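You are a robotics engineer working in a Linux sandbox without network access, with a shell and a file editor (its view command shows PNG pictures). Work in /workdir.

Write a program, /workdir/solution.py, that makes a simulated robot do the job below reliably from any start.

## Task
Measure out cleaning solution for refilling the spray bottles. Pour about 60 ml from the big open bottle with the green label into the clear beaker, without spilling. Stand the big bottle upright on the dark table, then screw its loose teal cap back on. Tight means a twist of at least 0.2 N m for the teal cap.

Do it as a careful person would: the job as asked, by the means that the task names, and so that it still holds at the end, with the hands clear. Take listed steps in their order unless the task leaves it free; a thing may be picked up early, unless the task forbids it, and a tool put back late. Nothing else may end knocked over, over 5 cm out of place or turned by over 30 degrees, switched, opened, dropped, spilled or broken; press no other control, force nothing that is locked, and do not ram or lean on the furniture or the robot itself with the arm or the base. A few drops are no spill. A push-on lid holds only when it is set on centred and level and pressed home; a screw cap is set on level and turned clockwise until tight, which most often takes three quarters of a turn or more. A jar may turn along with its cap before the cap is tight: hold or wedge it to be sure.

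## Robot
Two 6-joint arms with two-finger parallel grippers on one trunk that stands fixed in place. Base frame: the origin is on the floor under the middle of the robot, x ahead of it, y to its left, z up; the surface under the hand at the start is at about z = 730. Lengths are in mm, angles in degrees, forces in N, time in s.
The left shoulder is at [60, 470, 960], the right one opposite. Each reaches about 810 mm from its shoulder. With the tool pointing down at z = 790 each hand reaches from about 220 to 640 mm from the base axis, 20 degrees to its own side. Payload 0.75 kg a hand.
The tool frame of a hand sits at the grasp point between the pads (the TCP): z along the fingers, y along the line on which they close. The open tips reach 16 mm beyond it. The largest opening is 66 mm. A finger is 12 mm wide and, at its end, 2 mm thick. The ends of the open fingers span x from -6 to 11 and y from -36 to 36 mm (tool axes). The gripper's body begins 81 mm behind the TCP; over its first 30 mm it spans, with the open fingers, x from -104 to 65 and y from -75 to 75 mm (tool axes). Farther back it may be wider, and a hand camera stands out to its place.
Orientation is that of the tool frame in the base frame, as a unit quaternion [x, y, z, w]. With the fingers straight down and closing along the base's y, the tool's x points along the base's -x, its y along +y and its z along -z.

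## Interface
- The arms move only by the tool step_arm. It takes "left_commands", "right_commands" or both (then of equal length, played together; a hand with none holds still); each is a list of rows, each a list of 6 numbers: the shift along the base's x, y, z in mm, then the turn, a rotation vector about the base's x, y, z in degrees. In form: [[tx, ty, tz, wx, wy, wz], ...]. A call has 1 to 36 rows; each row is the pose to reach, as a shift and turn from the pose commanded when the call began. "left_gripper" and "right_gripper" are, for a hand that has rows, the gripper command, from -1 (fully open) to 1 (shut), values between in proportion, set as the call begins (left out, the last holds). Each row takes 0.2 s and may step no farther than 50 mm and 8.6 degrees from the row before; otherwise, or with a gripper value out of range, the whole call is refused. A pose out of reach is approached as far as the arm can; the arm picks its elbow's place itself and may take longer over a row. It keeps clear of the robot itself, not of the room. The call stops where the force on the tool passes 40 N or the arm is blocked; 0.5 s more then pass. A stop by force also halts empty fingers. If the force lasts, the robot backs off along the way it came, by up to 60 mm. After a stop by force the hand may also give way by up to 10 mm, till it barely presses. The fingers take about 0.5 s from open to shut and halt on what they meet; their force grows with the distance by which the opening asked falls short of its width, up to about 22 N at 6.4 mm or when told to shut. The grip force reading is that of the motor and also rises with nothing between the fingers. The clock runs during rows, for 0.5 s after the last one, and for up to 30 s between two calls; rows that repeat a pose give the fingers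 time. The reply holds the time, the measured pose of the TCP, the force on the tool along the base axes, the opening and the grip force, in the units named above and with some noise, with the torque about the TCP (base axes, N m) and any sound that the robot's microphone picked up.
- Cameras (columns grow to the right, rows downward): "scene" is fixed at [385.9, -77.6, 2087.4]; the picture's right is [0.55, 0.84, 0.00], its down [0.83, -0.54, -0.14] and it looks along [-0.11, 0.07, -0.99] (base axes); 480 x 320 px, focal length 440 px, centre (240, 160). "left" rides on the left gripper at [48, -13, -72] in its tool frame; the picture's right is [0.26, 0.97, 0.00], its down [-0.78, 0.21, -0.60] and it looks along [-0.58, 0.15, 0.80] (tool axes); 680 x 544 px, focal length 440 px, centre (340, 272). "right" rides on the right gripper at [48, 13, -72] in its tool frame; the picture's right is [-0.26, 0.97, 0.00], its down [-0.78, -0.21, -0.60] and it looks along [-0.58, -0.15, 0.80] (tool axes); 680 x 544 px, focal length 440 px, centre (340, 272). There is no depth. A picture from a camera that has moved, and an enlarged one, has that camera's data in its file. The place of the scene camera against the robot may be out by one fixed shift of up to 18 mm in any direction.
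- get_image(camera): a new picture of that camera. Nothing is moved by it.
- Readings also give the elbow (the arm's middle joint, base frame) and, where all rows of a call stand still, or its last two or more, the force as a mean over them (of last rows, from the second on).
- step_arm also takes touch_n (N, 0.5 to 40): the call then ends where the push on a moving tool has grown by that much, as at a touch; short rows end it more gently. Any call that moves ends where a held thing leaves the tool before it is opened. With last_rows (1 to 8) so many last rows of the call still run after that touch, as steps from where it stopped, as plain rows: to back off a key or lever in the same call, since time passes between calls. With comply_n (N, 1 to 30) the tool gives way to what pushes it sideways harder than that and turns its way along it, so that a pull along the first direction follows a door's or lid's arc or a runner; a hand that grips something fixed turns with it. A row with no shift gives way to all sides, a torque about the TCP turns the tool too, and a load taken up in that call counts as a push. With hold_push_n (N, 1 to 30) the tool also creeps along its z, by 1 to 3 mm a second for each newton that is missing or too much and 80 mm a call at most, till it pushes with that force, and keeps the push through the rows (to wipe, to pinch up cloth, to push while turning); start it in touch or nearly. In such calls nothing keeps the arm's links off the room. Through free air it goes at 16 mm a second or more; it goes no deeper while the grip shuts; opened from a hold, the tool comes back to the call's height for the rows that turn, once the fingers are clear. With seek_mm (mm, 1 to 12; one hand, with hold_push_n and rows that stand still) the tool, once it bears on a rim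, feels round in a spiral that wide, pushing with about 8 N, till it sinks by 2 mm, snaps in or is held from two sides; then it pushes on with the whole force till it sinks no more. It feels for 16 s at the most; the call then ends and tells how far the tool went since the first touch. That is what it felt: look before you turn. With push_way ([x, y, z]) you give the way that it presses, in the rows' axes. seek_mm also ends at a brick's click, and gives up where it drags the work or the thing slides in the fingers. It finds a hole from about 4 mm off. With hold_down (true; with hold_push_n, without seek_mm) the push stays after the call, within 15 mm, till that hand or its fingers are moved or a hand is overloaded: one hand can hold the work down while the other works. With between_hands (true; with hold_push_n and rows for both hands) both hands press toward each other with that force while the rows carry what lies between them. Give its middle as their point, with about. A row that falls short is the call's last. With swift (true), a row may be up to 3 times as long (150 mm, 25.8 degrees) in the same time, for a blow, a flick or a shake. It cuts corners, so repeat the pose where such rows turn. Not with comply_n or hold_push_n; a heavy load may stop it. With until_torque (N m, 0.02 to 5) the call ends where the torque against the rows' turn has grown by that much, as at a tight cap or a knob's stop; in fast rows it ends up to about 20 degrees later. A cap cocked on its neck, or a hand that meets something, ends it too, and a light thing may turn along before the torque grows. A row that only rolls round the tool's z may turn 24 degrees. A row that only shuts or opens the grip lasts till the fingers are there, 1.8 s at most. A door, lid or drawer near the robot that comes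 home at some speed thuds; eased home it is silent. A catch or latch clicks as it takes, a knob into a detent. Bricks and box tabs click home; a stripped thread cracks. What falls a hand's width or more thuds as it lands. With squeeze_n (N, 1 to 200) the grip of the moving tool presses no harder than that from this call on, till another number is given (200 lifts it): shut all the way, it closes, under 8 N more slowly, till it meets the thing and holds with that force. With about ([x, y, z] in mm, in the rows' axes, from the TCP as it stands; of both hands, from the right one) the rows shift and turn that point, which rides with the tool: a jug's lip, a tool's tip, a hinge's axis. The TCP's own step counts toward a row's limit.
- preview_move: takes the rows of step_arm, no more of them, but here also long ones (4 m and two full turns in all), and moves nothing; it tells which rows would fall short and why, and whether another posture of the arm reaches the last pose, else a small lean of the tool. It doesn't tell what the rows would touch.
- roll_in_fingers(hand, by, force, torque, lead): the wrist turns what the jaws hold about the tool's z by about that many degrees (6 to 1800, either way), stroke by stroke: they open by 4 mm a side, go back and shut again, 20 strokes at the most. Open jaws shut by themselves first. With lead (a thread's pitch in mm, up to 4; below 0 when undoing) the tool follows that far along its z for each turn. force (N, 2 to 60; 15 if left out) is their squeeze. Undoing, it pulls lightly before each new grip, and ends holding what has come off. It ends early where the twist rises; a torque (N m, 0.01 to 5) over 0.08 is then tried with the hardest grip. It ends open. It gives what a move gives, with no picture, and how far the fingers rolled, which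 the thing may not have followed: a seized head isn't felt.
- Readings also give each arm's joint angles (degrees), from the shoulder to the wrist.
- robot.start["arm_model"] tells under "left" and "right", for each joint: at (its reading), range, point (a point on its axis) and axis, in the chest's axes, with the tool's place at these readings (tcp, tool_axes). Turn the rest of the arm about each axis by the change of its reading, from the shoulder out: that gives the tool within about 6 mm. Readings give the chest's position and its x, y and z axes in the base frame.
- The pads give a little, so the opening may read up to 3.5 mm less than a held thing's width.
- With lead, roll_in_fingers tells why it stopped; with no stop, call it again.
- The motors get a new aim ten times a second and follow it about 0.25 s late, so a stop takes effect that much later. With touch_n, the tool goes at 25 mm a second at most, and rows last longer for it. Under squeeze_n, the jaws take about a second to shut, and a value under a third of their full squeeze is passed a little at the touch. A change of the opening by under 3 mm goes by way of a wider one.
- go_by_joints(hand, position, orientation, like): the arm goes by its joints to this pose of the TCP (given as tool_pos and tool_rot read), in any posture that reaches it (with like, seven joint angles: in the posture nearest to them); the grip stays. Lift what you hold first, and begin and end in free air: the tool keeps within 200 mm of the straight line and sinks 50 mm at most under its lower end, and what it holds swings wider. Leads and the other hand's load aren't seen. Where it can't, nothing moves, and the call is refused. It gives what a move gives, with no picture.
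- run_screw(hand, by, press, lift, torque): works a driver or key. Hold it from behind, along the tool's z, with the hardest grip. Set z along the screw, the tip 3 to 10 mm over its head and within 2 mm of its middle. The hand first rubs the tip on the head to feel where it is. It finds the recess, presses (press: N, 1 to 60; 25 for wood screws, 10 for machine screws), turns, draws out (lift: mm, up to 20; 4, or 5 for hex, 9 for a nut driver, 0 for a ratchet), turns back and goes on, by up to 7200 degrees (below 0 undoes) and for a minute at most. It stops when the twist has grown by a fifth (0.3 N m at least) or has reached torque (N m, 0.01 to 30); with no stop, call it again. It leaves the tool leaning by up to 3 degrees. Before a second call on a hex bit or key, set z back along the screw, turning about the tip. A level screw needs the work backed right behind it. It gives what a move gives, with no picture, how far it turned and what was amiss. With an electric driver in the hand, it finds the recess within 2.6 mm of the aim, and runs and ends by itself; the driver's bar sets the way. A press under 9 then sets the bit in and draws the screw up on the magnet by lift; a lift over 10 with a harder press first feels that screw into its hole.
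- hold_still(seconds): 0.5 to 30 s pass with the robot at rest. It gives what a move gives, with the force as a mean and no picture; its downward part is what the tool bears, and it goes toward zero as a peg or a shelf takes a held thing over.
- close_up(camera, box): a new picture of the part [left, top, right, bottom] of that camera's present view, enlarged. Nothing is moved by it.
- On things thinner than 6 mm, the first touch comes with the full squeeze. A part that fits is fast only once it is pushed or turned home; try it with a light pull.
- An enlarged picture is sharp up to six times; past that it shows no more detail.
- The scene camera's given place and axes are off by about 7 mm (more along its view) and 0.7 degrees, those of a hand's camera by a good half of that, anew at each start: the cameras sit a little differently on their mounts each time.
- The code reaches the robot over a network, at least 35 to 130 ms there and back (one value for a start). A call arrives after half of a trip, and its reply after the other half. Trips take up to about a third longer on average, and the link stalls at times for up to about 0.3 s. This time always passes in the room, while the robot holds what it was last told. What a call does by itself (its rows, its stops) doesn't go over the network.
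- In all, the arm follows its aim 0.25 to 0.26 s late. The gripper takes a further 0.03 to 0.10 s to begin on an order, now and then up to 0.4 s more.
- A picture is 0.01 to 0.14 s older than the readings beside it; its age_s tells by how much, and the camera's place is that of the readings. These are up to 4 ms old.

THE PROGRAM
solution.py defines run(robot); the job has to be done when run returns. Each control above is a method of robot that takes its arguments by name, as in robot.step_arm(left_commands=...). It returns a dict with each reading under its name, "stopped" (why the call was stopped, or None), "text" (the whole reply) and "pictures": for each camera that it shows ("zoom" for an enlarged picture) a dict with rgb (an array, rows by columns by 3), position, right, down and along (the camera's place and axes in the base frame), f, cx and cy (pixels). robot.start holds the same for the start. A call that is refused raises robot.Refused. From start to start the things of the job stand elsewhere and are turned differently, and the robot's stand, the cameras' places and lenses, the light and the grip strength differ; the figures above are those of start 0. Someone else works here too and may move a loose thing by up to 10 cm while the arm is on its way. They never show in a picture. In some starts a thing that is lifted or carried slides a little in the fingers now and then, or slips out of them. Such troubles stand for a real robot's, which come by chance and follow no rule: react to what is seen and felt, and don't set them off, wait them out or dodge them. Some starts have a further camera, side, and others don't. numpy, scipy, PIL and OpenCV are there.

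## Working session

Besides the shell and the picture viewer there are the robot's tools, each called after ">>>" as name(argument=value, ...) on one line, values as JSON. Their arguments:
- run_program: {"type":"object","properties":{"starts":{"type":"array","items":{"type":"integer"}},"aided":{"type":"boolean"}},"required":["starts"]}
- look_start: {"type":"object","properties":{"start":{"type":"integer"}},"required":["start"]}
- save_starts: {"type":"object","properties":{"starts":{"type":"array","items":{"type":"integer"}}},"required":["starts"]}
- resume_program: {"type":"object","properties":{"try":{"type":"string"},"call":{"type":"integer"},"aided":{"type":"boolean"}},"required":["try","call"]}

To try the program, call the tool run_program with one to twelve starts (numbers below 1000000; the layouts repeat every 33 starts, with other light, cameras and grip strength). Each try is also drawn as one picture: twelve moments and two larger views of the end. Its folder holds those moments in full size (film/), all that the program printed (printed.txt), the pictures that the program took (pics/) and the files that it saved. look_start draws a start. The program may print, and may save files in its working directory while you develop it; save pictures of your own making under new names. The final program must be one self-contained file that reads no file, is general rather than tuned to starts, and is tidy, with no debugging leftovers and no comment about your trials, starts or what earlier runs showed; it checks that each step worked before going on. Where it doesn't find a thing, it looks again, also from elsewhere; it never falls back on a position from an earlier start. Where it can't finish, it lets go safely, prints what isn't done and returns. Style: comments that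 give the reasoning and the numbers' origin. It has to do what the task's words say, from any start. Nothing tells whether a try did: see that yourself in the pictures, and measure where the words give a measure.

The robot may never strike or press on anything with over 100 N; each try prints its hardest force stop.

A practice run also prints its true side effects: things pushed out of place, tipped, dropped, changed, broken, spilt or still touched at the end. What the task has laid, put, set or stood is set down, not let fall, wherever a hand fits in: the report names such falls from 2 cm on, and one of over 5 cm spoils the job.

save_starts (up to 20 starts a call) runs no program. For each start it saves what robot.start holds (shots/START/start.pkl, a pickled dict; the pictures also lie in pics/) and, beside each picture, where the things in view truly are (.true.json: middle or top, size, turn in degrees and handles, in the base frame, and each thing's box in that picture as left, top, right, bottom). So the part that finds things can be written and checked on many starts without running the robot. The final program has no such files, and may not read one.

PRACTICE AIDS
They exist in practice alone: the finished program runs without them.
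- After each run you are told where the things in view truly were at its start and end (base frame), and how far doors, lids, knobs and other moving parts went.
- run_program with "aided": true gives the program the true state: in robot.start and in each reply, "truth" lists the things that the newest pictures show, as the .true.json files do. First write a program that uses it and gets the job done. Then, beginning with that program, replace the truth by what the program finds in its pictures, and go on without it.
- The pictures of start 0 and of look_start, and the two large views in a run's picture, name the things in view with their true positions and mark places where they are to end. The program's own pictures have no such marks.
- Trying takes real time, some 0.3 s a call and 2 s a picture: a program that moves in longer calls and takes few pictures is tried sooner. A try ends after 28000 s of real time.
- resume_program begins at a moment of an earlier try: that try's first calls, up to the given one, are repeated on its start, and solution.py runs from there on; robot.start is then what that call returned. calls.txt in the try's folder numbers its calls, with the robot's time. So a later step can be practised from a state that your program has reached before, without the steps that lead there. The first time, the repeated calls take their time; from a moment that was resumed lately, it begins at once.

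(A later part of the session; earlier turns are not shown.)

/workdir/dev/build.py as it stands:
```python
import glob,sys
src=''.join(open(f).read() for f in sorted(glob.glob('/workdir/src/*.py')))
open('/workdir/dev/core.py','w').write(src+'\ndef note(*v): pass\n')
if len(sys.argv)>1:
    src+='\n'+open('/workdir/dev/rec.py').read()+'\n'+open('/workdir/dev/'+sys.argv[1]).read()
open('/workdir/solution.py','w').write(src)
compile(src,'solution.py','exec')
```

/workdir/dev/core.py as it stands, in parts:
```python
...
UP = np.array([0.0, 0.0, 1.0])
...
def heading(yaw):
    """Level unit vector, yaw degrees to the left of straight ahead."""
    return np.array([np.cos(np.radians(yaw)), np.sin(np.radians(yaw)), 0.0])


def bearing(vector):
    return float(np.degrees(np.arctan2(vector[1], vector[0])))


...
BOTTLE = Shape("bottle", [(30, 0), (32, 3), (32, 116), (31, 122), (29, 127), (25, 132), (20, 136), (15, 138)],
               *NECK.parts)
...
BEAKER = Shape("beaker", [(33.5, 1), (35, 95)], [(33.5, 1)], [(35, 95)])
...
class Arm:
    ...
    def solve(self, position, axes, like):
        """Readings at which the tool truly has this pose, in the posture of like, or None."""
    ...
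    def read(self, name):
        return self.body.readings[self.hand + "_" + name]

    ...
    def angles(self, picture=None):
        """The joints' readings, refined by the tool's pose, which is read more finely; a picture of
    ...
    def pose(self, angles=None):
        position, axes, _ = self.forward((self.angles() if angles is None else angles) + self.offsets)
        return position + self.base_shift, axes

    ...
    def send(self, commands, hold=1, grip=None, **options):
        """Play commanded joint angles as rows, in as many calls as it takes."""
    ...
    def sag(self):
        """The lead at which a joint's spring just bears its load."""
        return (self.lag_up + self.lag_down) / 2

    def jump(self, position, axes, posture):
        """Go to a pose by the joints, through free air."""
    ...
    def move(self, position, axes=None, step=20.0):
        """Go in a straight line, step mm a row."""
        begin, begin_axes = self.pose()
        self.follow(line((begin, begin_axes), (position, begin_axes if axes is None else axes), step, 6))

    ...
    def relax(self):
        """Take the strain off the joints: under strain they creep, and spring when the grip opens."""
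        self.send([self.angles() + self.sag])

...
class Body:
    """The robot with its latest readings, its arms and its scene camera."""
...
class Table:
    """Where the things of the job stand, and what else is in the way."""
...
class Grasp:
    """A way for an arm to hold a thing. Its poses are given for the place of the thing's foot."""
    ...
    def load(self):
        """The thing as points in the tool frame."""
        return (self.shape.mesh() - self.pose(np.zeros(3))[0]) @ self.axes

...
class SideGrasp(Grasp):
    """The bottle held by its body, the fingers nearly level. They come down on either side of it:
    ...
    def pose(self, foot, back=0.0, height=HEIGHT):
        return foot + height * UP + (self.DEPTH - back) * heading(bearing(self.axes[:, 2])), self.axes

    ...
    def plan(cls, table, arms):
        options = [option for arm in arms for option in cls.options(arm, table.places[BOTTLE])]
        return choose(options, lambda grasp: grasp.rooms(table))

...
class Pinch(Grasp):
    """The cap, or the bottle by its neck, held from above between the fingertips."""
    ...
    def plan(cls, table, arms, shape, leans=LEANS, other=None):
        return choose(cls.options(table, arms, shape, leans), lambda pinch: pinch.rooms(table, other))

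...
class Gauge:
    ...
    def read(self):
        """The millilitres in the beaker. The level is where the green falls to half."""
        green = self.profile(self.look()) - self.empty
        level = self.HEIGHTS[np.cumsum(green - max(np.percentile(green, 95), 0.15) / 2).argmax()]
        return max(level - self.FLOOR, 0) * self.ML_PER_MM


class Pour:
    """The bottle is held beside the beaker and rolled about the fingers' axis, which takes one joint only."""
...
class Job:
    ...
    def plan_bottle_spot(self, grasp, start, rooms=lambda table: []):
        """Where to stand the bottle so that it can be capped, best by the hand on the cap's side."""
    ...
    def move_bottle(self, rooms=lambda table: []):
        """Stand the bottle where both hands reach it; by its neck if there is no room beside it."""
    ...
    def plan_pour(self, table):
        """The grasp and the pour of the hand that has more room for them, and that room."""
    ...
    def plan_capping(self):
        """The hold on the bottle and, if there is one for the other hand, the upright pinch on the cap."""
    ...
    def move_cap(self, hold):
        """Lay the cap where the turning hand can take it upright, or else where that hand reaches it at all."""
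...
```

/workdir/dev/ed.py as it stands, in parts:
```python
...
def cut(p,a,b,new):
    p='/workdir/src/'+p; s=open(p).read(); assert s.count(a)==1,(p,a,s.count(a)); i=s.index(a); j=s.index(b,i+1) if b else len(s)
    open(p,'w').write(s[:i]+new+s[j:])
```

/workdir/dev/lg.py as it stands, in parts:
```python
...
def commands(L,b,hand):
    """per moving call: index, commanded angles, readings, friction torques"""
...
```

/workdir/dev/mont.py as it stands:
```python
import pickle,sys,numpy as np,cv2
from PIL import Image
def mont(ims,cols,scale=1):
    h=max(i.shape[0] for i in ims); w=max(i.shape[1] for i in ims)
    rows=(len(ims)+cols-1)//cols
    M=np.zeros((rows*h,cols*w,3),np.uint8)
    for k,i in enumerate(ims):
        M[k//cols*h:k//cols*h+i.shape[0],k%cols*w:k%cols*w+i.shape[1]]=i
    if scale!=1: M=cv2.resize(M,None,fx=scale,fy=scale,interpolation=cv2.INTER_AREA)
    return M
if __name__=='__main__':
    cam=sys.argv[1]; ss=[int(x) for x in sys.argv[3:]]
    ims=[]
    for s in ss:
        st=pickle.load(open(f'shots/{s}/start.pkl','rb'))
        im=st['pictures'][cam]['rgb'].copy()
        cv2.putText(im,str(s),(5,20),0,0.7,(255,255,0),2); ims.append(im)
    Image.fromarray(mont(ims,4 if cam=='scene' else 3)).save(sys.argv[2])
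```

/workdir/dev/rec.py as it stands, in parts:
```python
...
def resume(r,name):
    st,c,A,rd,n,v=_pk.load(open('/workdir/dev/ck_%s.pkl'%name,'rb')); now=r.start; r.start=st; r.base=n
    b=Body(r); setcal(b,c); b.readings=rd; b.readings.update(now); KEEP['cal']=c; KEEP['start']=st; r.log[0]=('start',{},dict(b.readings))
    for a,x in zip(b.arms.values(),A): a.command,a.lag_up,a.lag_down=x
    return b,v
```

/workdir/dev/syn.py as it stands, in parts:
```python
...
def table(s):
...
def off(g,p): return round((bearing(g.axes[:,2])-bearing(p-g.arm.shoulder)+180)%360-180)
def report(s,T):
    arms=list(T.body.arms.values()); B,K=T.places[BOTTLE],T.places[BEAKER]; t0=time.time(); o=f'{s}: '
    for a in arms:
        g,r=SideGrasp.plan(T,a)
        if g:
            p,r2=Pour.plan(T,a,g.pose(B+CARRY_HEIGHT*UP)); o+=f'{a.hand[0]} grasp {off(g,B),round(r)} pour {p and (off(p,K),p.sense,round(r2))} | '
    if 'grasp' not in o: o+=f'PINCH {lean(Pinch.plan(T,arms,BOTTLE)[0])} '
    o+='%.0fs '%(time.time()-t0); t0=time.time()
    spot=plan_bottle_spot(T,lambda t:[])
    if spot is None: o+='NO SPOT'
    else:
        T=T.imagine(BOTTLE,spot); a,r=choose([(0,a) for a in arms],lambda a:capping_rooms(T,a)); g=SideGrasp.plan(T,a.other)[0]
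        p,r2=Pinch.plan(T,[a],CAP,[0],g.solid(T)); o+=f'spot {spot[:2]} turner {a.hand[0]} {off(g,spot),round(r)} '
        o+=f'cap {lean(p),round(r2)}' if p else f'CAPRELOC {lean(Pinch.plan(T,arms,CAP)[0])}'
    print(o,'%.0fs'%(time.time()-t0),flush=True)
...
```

```bash
cd /workdir && cat dev/ed.py; python3 - <<'E'
import sys; sys.path.insert(0,'dev')
from ed import *
cut('../dev/syn.py','def report(s,T):',None,'''def qq(g,pose): return g.arm.solve(*pose,g.posture)[[3,4,5]].round().astype(int).tolist()
def report(s,T):
    j=Job.__new__(Job); j.body=T.body; j.arms=list(T.body.arms.values()); j.table=T; out=[]; t0=time.time()
    def take(g,t): out.append(f'take {g.shape.name[:3]} {type(g).__name__[0]}{g.arm.hand[0]}{qq(g,g.pose(t.places[g.shape]))[0]}')
    def put(g,t,foot): t.places[g.shape]=foot; out.append(f'put {foot[0]:.0f},{foot[1]:.0f} e{qq(g,g.pose(foot))[0]}')
    core.SideGrasp.take=core.Pinch.take=take; core.Grasp.put=put; core.Table.find_tab=lambda t:None
    try:
        if len(sys.argv)>2:
            for a in j.arms:
                g,r=SideGrasp.plan(T,[a]); K=T.places[BEAKER]
                if g:
                    p,r2=Pour.plan(T,a,g.pose(T.places[BOTTLE])); out.append(f'[{a.hand[0]} g{round(r)} e{qq(g,g.pose(T.places[BOTTLE]))[0]} p{p and (round(r2),p.sense,qq(p.grasp,p.pose(K))[0])}]')
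        g,p,room=j.plan_pour(T)
        if not p:
            j.move_bottle(lambda then:[j.plan_pour(then)[2]]); g,p,room=j.plan_pour(T)
        K=T.places[BEAKER]; st=j.plan_bottle_spot(p.grasp,p.pose(K)); g.take(T)
        out.append(f'POUR {p.arm.hand[0]} room {room:.0f} s{p.sense} off {off(p.grasp,K)} q{qq(p.grasp,p.pose(K))}'); st[0].put(T,st[1])
        for _ in range(4):
            hold,pinch=j.plan_capping()
            if pinch: break
            j.move_cap(hold) if hold else j.move_bottle()
        hold.take(T); pinch.take(T)
    except Exception as e: out.append('FAIL '+repr(e))
    print(s,'; '.join(out),'%.0fs'%(time.time()-t0),flush=True)
if __name__=='__main__':
  for s in (range(int(sys.argv[1]),33,2) if sys.argv[1] in '01' else eval(sys.argv[1])): report(s,table(s))
''')
E
(python3 dev/syn.py 0 v > /tmp/s0.txt 2>&1 &  python3 dev/syn.py 1 v > /tmp/s1.txt 2>&1; wait); sort -n /tmp/s0.txt /tmp/s1.txt | cut -c1-260
```

```text
def sub(p,*pairs):
    p='/workdir/src/'+p; s=open(p).read()
    for a,b in zip(pairs[::2],pairs[1::2]):
        assert s.count(a)==1,(p,a,s.count(a)); s=s.replace(a,b)
    open(p,'w').write(s)
def cut(p,a,b,new):
    p='/workdir/src/'+p; s=open(p).read(); assert s.count(a)==1,(p,a,s.count(a)); i=s.index(a); j=s.index(b,i+1) if b else len(s)
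    open(p,'w').write(s[:i]+new+s[j:])
0 take bot Pr103; put 330,-45 e73; take bot Sr120; POUR r room 22 s-1 off -10 q[69, 8, -29]; put 355,-45 e119; take bot Sl102; take cap Pr122 20s
1 [l g28 e78 p(25, 1, 94)]; [r g25 e115 p(24, -1, 72)]; take bot Sl78; POUR l room 25 s1 off 0 q[94, -16, -44]; put 355,-45 e102; take bot Sl99; take cap Pr116 4s
2 [l g16 e79 p(25, 1, 132)]; [r g21 e108 p(25, -1, 73)]; take bot Sr108; POUR r room 21 s-1 off 0 q[73, -18, -32]; put 330,-45 e119; take cap Pr114; put 350,-195 e98; take bot Sl105; take cap Pr109 16s
3 [l g25 e78 p(25, 1, 117)]; take bot Sl78; POUR l room 25 s1 off 60 q[117, 83, -78]; put 280,-145 e80; take cap Pr69; put 350,-270 e127; take bot Sl76; take cap Pr120 72s
4 [l g24 e80 p(25, 1, 99)]; take bot Sl80; POUR l room 24 s1 off 0 q[99, -16, -47]; put 330,-45 e105; take bot Sl105; take cap Pr122 6s
5 [l g21 e86 p(25, 1, 110)]; [r g30 e105 p(19, -1, 66)]; take bot Sl86; POUR l room 21 s1 off 0 q[110, -16, -53]; put 330,-70 e99; take bot Sl96; take cap Pr110 13s
6 [r g12 e125 p(25, -1, 87)]; take bot Sr125; POUR r room 12 s-1 off 0 q[87, -16, -40]; put 355,-95 e128; take cap Pr115; put 300,-245 e101; take bot Sl91; take cap Pr125 25s
7 [l g30 e88 p(25, 1, 85)]; [r g19 e122 p(22, -1, 69)]; take bot Sl88; POUR l room 25 s1 off 0 q[85, -17, -39]; put 305,-20 e109; take bot Sl105; take cap Pr115 9s
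8 [r g18 e94 p(12, -1, 59)]; take bot Sr94; POUR r room 12 s-1 off -20 q[59, 39, -29]; put 255,-170 e133; take cap Pr84; put 350,-295 e128; take bot Sl70; take cap Pr123 13s
9 [r g27 e107 p(25, -1, 82)]; take bot Sr107; POUR r room 25 s-1 off 0 q[82, -17, -38]; put 330,-70 e123; take bot Sl96; take cap Pr110 10s
10 [r g17 e131 p(25, -1, 105)]; take bot Sr131; POUR r room 17 s-1 off 0 q[105, -16, -51]; put 255,-5 e110; FAIL Failure("the cap can't be brought within reach") 214s
11 [r g27 e94 pNone]; take bot Sr94; put 330,-70 e120; take bot Sl96; POUR l room 25 s1 off 0 q[105, -16, -51]; put 330,-70 e99; take bot Sl96; take cap Pr97 18s
12 [l g9 e60 p(19, 1, 123)]; [r g27 e86 p(25, -1, 73)]; take bot Sr86; POUR r room 25 s-1 off 0 q[73, -18, -32]; put 280,-20 e112; take bot Sl107; take cap Pr91 5s
13 [r g20 e106 pNone]; take bot Sr106; put 330,-70 e122; take bot Sl96; POUR l room 25 s1 off 0 q[75, -18, -34]; put 330,-70 e100; take bot Sl96; take cap Pr80 37s
14 [l g8 e89 p(18, 1, 147)]; [r g18 e65 p(11, -1, 58)]; take bot Sr65; POUR r room 11 s-1 off -10 q[58, 11, -23]; put 255,-145 e133; take cap Pr78; put 350,-270 e127; take bot Sl70; take cap Pr120 22s
15 [l g21 e110 p(25, 1, 149)]; [r g15 e92 pNone]; take bot Sl110; POUR l room 21 s1 off -20 q[149, -65, -82]; put 355,145 e106; take cap Pl73; put 425,320 e106; take bot Sr76; take cap Pl110 41s
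16 [l g18 e65 p(25, 1, 101)]; take bot Sl65; POUR l room 18 s1 off 0 q[101, -16, -48]; put 330,-70 e100; take bot Sl99; take cap Pr118 5s
17 [l g29 e90 p(25, 1, 92)]; [r g25 e100 pNone]; take bot Sl90; POUR l room 25 s1 off 0 q[92, -16, -43]; put 305,-45 e103; take bot Sl100; take cap Pr107 6s
18 [r g27 e99 p(25, -1, 72)]; take bot Sr99; POUR r room 25 s-1 off -10 q[72, 7, -31]; put 330,-70 e126; take bot Sl96; take cap Pr109 12s
19 [l g29 e93 p(12, 1, 59)]; [r g25 e114 p(25, -1, 77)]; take bot Sr114; POUR r room 25 s-1 off 0 q[77, -17, -35]; put 330,-45 e119; take bot Sl102; take cap Pr96 11s
20 [r g27 e103 p(25, -1, 90)]; take bot Sr103; POUR r room 25 s-1 off 0 q[90, -16, -42]; put 330,-70 e123; take bot Sl99; take cap Pr110 7s
21 [l g29 e76 p(25, 1, 138)]; [r g25 e114 p(25, -1, 91)]; take bot Sl76; POUR l room 25 s1 off 0 q[138, -20, -73]; put 355,-45 e70; take bot Sl65; take cap Pr122 4s
22 [l g30 e102 p(25, 1, 95)]; [r g27 e113 p(22, -1, 69)]; take bot Sl102; POUR l room 25 s1 off 0 q[95, -16, -45]; put 305,-45 e103; take bot Sl99; take cap Pr102 9s
23 [l g30 e89 p(25, 1, 72)]; [r g27 e105 p(15, -1, 62)]; take bot Sl89; POUR l room 25 s1 off 0 q[72, -18, -32]; put 330,-70 e100; take bot Sl96; take cap Pr91 8s
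24 [r g10 e131 p(20, -1, 91)]; take bot Sr131; POUR r room 10 s-1 off 0 q[91, -16, -43]; put 330,-70 e123; take bot Sl96; take cap Pr114 12s
25 [l g30 e91 p(25, 1, 76)]; [r g30 e83 pNone]; take bot Sl91; POUR l room 25 s1 off 0 q[76, -18, -34]; put 330,-70 e100; take bot Sl96; take cap Pr69 20s
26 [r g27 e131 p(25, -1, 103)]; take bot Sr131; POUR r room 25 s-1 off 0 q[103, -16, -49]; put 280,-45 e116; take bot Sl107; take cap Pr119 9s
27 [r g27 e91 p(23, -1, 70)]; take bot Sr91; POUR r room 23 s-1 off 0 q[70, -19, -31]; put 330,-70 e123; take cap Pr75; put 350,-270 e131; take bot Sl96; take cap Pr120 31s
28 [r g27 e106 p(25, -1, 86)]; take bot Sr106; POUR r room 25 s-1 off 0 q[86, -17, -40]; put 280,-70 e121; take cap Pr116; put 325,-270 e137; take bot Sl101; take cap Pr125 7s
29 [r g30 e99 pNone]; take bot Sr99; put 355,-45 e112; take bot Sl102; POUR l room 21 s1 off 0 q[136, -20, -71]; put 355,-45 e102; take bot Sl102; take cap Pr115 9s
30 [l g29 e102 p(9, -1, 108)]; [r g23 e70 pNone]; take bot Sl102; POUR l room 9 s-1 off 0 q[108, 16, -52]; put 305,-20 e109; take cap Pr76; put 350,-270 e127; take bot Sl105; take cap Pr120 16s
31 [r g16 e123 p(25, -1, 80)]; take bot Sr123; POUR r room 16 s-1 off 0 q[80, -17, -37]; put 305,-20 e117; take bot Sl110; take cap Pr117 6s
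32 [l g30 e82 p(25, 1, 92)]; [r g12 e130 p(16, -1, 63)]; take bot Sl82; POUR l room 25 s1 off 0 q[92, -16, -43]; put 330,-70 e100; take bot Sl96; take cap Pr122 6s
```

```bash
cd /workdir && cat > dev/e20.py <<'E'
def go(r):
    b,v=resume(r,'s99'); a=b.arms['right']
    def tr(tag,f,quiet=False):
        try: f(); s=''
        except Failure as e: s='STOP '+str(e)[34:48]
        if s or not quiet: print(tag,a.pose()[0].round(0),a.angles()[[1,3]].round(1),'lead',(a.command-a.angles())[[1,3]].round(2),'F %.0f'%np.linalg.norm(a.read('wrist_force')),s)
    p0,R=a.pose(); inward=-heading(bearing(p0-a.shoulder)); t=p0+70*UP-26*inward
    def one(j,rate,n,ls,le):
        q=a.angles(); lead=a.sag.copy(); lead[1]=ls; lead[3]=le; d=np.zeros(7); d[j]=rate; d[5]=-rate
        a.send([q+lead+d*k for k in range(1,n+1)])
    tr('lift',lambda:one(1,-0.3,22,-3.1,-0.5))
    def home():
        tr('home',lambda:a.jump(t,R,a.angles()),True); tr('home',lambda:a.move(t,R,step=4),True); a.relax()
    U,D=(-0.8,0.1),(-3.1,-0.95)
    for rate,le in ((0.3,-0.5),(0.6,-0.5),(0.6,-0.95),(1.0,-0.95),(1.4,-0.95)):
        home(); tr('sh %.1f le %.2f'%(rate,le),lambda:one(1,-rate,7,-3.1,le))
    for rate,ls in ((1,-0.8),(1,-1.9),(2,-0.8),(2,-1.9),(3.5,-0.8)):
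        home(); tr('up',lambda:one(1,-0.4,12,-3.1,-0.95),True); tr('el %.1f ls %.2f'%(rate,ls),lambda:one(3,rate,4,ls,0.1))
E
python3 dev/build.py e20.py
```

```text
(no output)
```

>>> resume_program(try="023_start99", call=278)

```text
start 99: the program ran to its end; ended at 292 s after 46 calls; force stops 9, the hardest at 40 N; side effects: solution bottle is still touched; picture: runs/025_start99/film.png
truly, at the start (base frame, mm): solution bottle middle [382.0, -232.0, 808.0], turned 160.0 degrees; lab beaker middle [397.0, 159.0, 777.0], turned 18.0 degrees; dark table top [700.0, 92.0, 730.0], turned 180.0 degrees; white spray button middle [388.0, -355.0, 839.0], slid to -0.0 (shut 0.0, open 5.0); white spray head middle [388.0, -355.0, 807.0], turned 70.0 degrees; flip lid of the solution bottle middle [275.0, -200.0, 750.0], turned to -0.0 degrees (shut 0.0, open 150.0); teal cap middle [275.0, -200.0, 740.0], turned 180.0 degrees; pink spray head middle [458.0, -381.0, 805.0], turned -140.0 degrees; purple spray button middle [515.0, -373.0, 837.0], slid to -0.0 (shut 0.0, open 5.0); white-topped spray bottle middle [388.0, -355.0, 777.0], turned 70.0 degrees; dip tube of the white head middle [387.0, -351.0, 756.0], turned to -0.1 degrees (shut -32.0, open 32.0); purple spray head middle [515.0, -373.0, 805.0], turned -30.0 degrees; pink-topped spray bottle middle [458.0, -381.0, 776.0], turned -140.0 degrees; dip tube of the pink head middle [461.0, -379.0, 756.0], turned to -0.1 degrees (shut -32.0, open 32.0)
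truly, at the end (base frame, mm): solution bottle middle [466.0, 97.0, 839.0], turned 153.0 degrees; lab beaker middle [397.0, 159.0, 777.0], turned 18.0 degrees; dark table top [700.0, 92.0, 730.0], turned 180.0 degrees; blue spray button middle [570.0, 450.0, 837.0], slid to -0.0 (shut 0.0, open 5.0); blue spray head middle [570.0, 450.0, 805.0], turned 0.0 degrees; blue-topped spray bottle middle [570.0, 450.0, 776.0], turned 0.0 degrees; folded duster middle [799.0, 285.0, 741.0]; flip lid of the solution bottle middle [275.0, -200.0, 750.0], turned to -0.0 degrees (shut 0.0, open 150.0); green spray button middle [680.0, 470.0, 839.0], slid to -0.0 (shut 0.0, open 5.0); green spray head middle [680.0, 470.0, 807.0], turned -120.0 degrees; dip tube of the green head middle [680.0, 466.0, 756.0], turned to -0.1 degrees (shut -32.0, open 32.0); green-topped spray bottle middle [680.0, 470.0, 777.0], turned -120.0 degrees
truly, parts that move: white spray button slides from 0 (shut) to 5 (open) mm: -0 at the start, -0 to -0 on the way, -0 at the end; flip lid of the solution bottle turns from 0 (shut) to 150 (open) degrees: -0 at the start, -0 to -0 on the way, -0 at the end; purple spray button slides from 0 (shut) to 5 (open) mm: -0 at the start, -0 to -0 on the way, -0 at the end; dip tube of the white head turns from -32 (shut) to 32 (open) degrees: -0.1 at the start, -0.1 to -0.1 on the way, -0.1 at the end; dip tube of the pink head turns from -32 (shut) to 32 (open) degrees: -0.1 at the start, -0.1 to -0.1 on the way, -0.1 at the end; blue spray button slides from 0 (shut) to 5 (open) mm: -0 at the start, -0 to -0 on the way, -0 at the end; green spray button slides from 0 (shut) to 5 (open) mm: -0 at the start, -0 to -0 on the way, -0 at the end; dip tube of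 the green head turns from -32 (shut) to 32 (open) degrees: -0.1 at the start, -0.1 to -0.1 on the way, -0.1 at the end
lift [478. 132. 907.] [53.3 67.2] lead [-4.02 -0.44] F 20 
sh 0.3 le -0.50 [492. 147. 919.] [56. 58.] lead [-5.05 -0.56] F 35 
sh 0.6 le -0.50 [490. 147. 916.] [55.9 58.1] lead [0. 0.] F 2 STOP  in row 6 (rig
sh 0.6 le -0.95 [488. 147. 912.] [55.8 58.1] lead [0. 0.] F 6 STOP  in row 8 (rig
sh 1.0 le -0.95 [488. 147. 909.] [55.9 58. ] lead [0. 0.] F 5 STOP  in row 6 (rig
sh 1.4 le -0.95 [489. 148. 913.] [55.9 58. ] lead [0. 0.] F 5 STOP  in row 5 (rig
up [489. 148. 915.] [55.8 57.9] lead [0. 0.] F 5 STOP  in row 10 (ri
el 1.0 ls -0.80 [486. 137. 892.] [55.9 62.3] lead [-0.88 -0.28] F 20 
up [488. 148. 915.] [55.7 58.1] lead [0. 0.] F 9 STOP  in row 11 (ri
el 1.0 ls -1.90 [485. 139. 896.] [55.8 62. ] lead [-1.94  0.19] F 28 
up [489. 148. 917.] [55.8 58. ] lead [0. 0.] F 3 STOP  in row 11 (ri
el 2.0 ls -0.80 [483. 127. 874.] [55.9 66.3] lead [-0.96 -0.22] F 20 
up [490. 149. 920.] [55.8 57.7] lead [0. 0.] F 1 STOP  in row 9 (rig
el 2.0 ls -1.90 [484. 128. 879.] [55.9 65.8] lead [-2.04 -0.01] F 30 
up [490. 147. 917.] [55.7 58. ] lead [0. 0.] F 2 STOP  in row 11 (ri
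el 3.5 ls -0.80 [477. 105. 844.] [56.  72.8] lead [-1.07 -0.75] F 23
```

```bash
cd /workdir
python3 - <<'E'
import sys; sys.path.insert(0,'dev')
from lg import *
import core
for d in sorted(glob.glob('runs/012_*')):
    L=load(d)
    class R: start=L[0][2]
    b=core.Body(R); out=[]
    for hand in ('left','right'):
        prev=None; up=[];dn=[];eu=[];ed=[]
        for i,cmd,q,tau,t in commands(L,b,hand):
            if prev is not None:
                dq=q-prev; l=cmd-q
                if dq[1]<-5: dn.append(l[1])
                if dq[1]>5: up.append(l[1])
                if dq[3]<-5: ed.append(l[3])
                if dq[3]>5: eu.append(l[3])
            prev=q
        out.append(f'{hand[0]} sh+ {np.round(up,1)} sh- {np.round(dn,1)} el+ {np.mean(eu):.2f} el- {np.mean(ed):.2f}')
    print(d[-2:],' | '.join(out))
E
```

```text
33 l sh+ [ 0.2 -0.1 -0.8 -0.5] sh- [-2.3 -1.3] el+ 0.20 el- -0.69 | r sh+ [ 0.1 -0.2  0.3 -0.4] sh- [-2.4 -1.6] el+ 0.08 el- -1.20
36 l sh+ [-0.  -0.3 -0.7 -0.2] sh- [-2.2 -1.3] el+ 0.12 el- -0.81 | r sh+ [ 0.2 -0.3  0.2 -0.2] sh- [-2.5 -1.3] el+ 0.17 el- -1.18
37 l sh+ [-0.1 -0.6 -0.3 -0.4] sh- [-2.2 -1.2] el+ 0.09 el- -0.83 | r sh+ [ 0.  -0.3 -0.8 -0.2] sh- [-2.1 -1.3] el+ 0.11 el- -0.52
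39 l sh+ [ 0.2 -0.  -1.5  0. ] sh- [-2.4 -1.3] el+ 0.25 el- -0.55 | r sh+ [ 0.1 -0.2 -0.6 -0.1] sh- [-2.4 -1.3] el+ 0.14 el- -0.92
42 l sh+ [-0.1 -0.1 -0.6 -0.5] sh- [-2.3 -1.3] el+ 0.23 el- -0.94 | r sh+ [ 0.3 -0.   0.2 -0.1] sh- [-2.5 -1.4] el+ 0.15 el- -1.26
44 l sh+ [ 0.1 -0.3 -0.3 -0. ] sh- [-2.3 -1.4] el+ 0.24 el- -0.96 | r sh+ [ 0.1 -0.3 -0.4 -0.1] sh- [-2.5 -1.2] el+ 0.19 el- -0.90
46 l sh+ [ 0.1 -0.2 -0.4] sh- [] el+ 0.19 el- -1.92 | r sh+ [] sh- [] el+ nan el- nan
48 l sh+ [-0.  -0.3 -0.4 -0.2] sh- [-2.5 -1.4] el+ 0.18 el- -0.87 | r sh+ [-0.1 -0.2  0.2 -0.1] sh- [-2.2 -1.4] el+ 0.11 el- -1.32
52 l sh+ [ 0.  -0.4 -0.4 -0.2] sh- [-2.3 -1.2] el+ 0.13 el- -0.97 | r sh+ [ 0.1  0.2 -0.6 -0. ] sh- [-2.4 -1.4] el+ 0.13 el- -0.91
54 l sh+ [ 0.1 -0.3  0.7 -0.5] sh- [-2.2 -1.5] el+ 0.14 el- -1.33 | r sh+ [ 0.2 -0.2 -0.6 -0.2] sh- [-2.3 -1.4] el+ 0.18 el- -0.84
59 l sh+ [ 0.1 -0.3 -0.1 -0.2] sh- [-2.3 -1.3] el+ -0.02 el- -0.94 | r sh+ [ 0.  -0.4  0.1 -0.2] sh- [-2.3 -1.4] el+ 0.09 el- -0.94
60 l sh+ [-0.1 -0.4 -1.   0. ] sh- [-2.6 -1.3] el+ 0.15 el- -1.00 | r sh+ [ 0.2 -0.2 -0.1  0. ] sh- [-2.5 -1.3] el+ 0.09 el- -1.04
numpy/_core/fromnumeric.py:3860: RuntimeWarning: Mean of empty slice.
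  return _methods._mean(a, axis=axis, dtype=dtype,
numpy/_core/_methods.py:144: RuntimeWarning: invalid value encountered in scalar divide
  ret = ret.dtype.type(ret / rcount)
```

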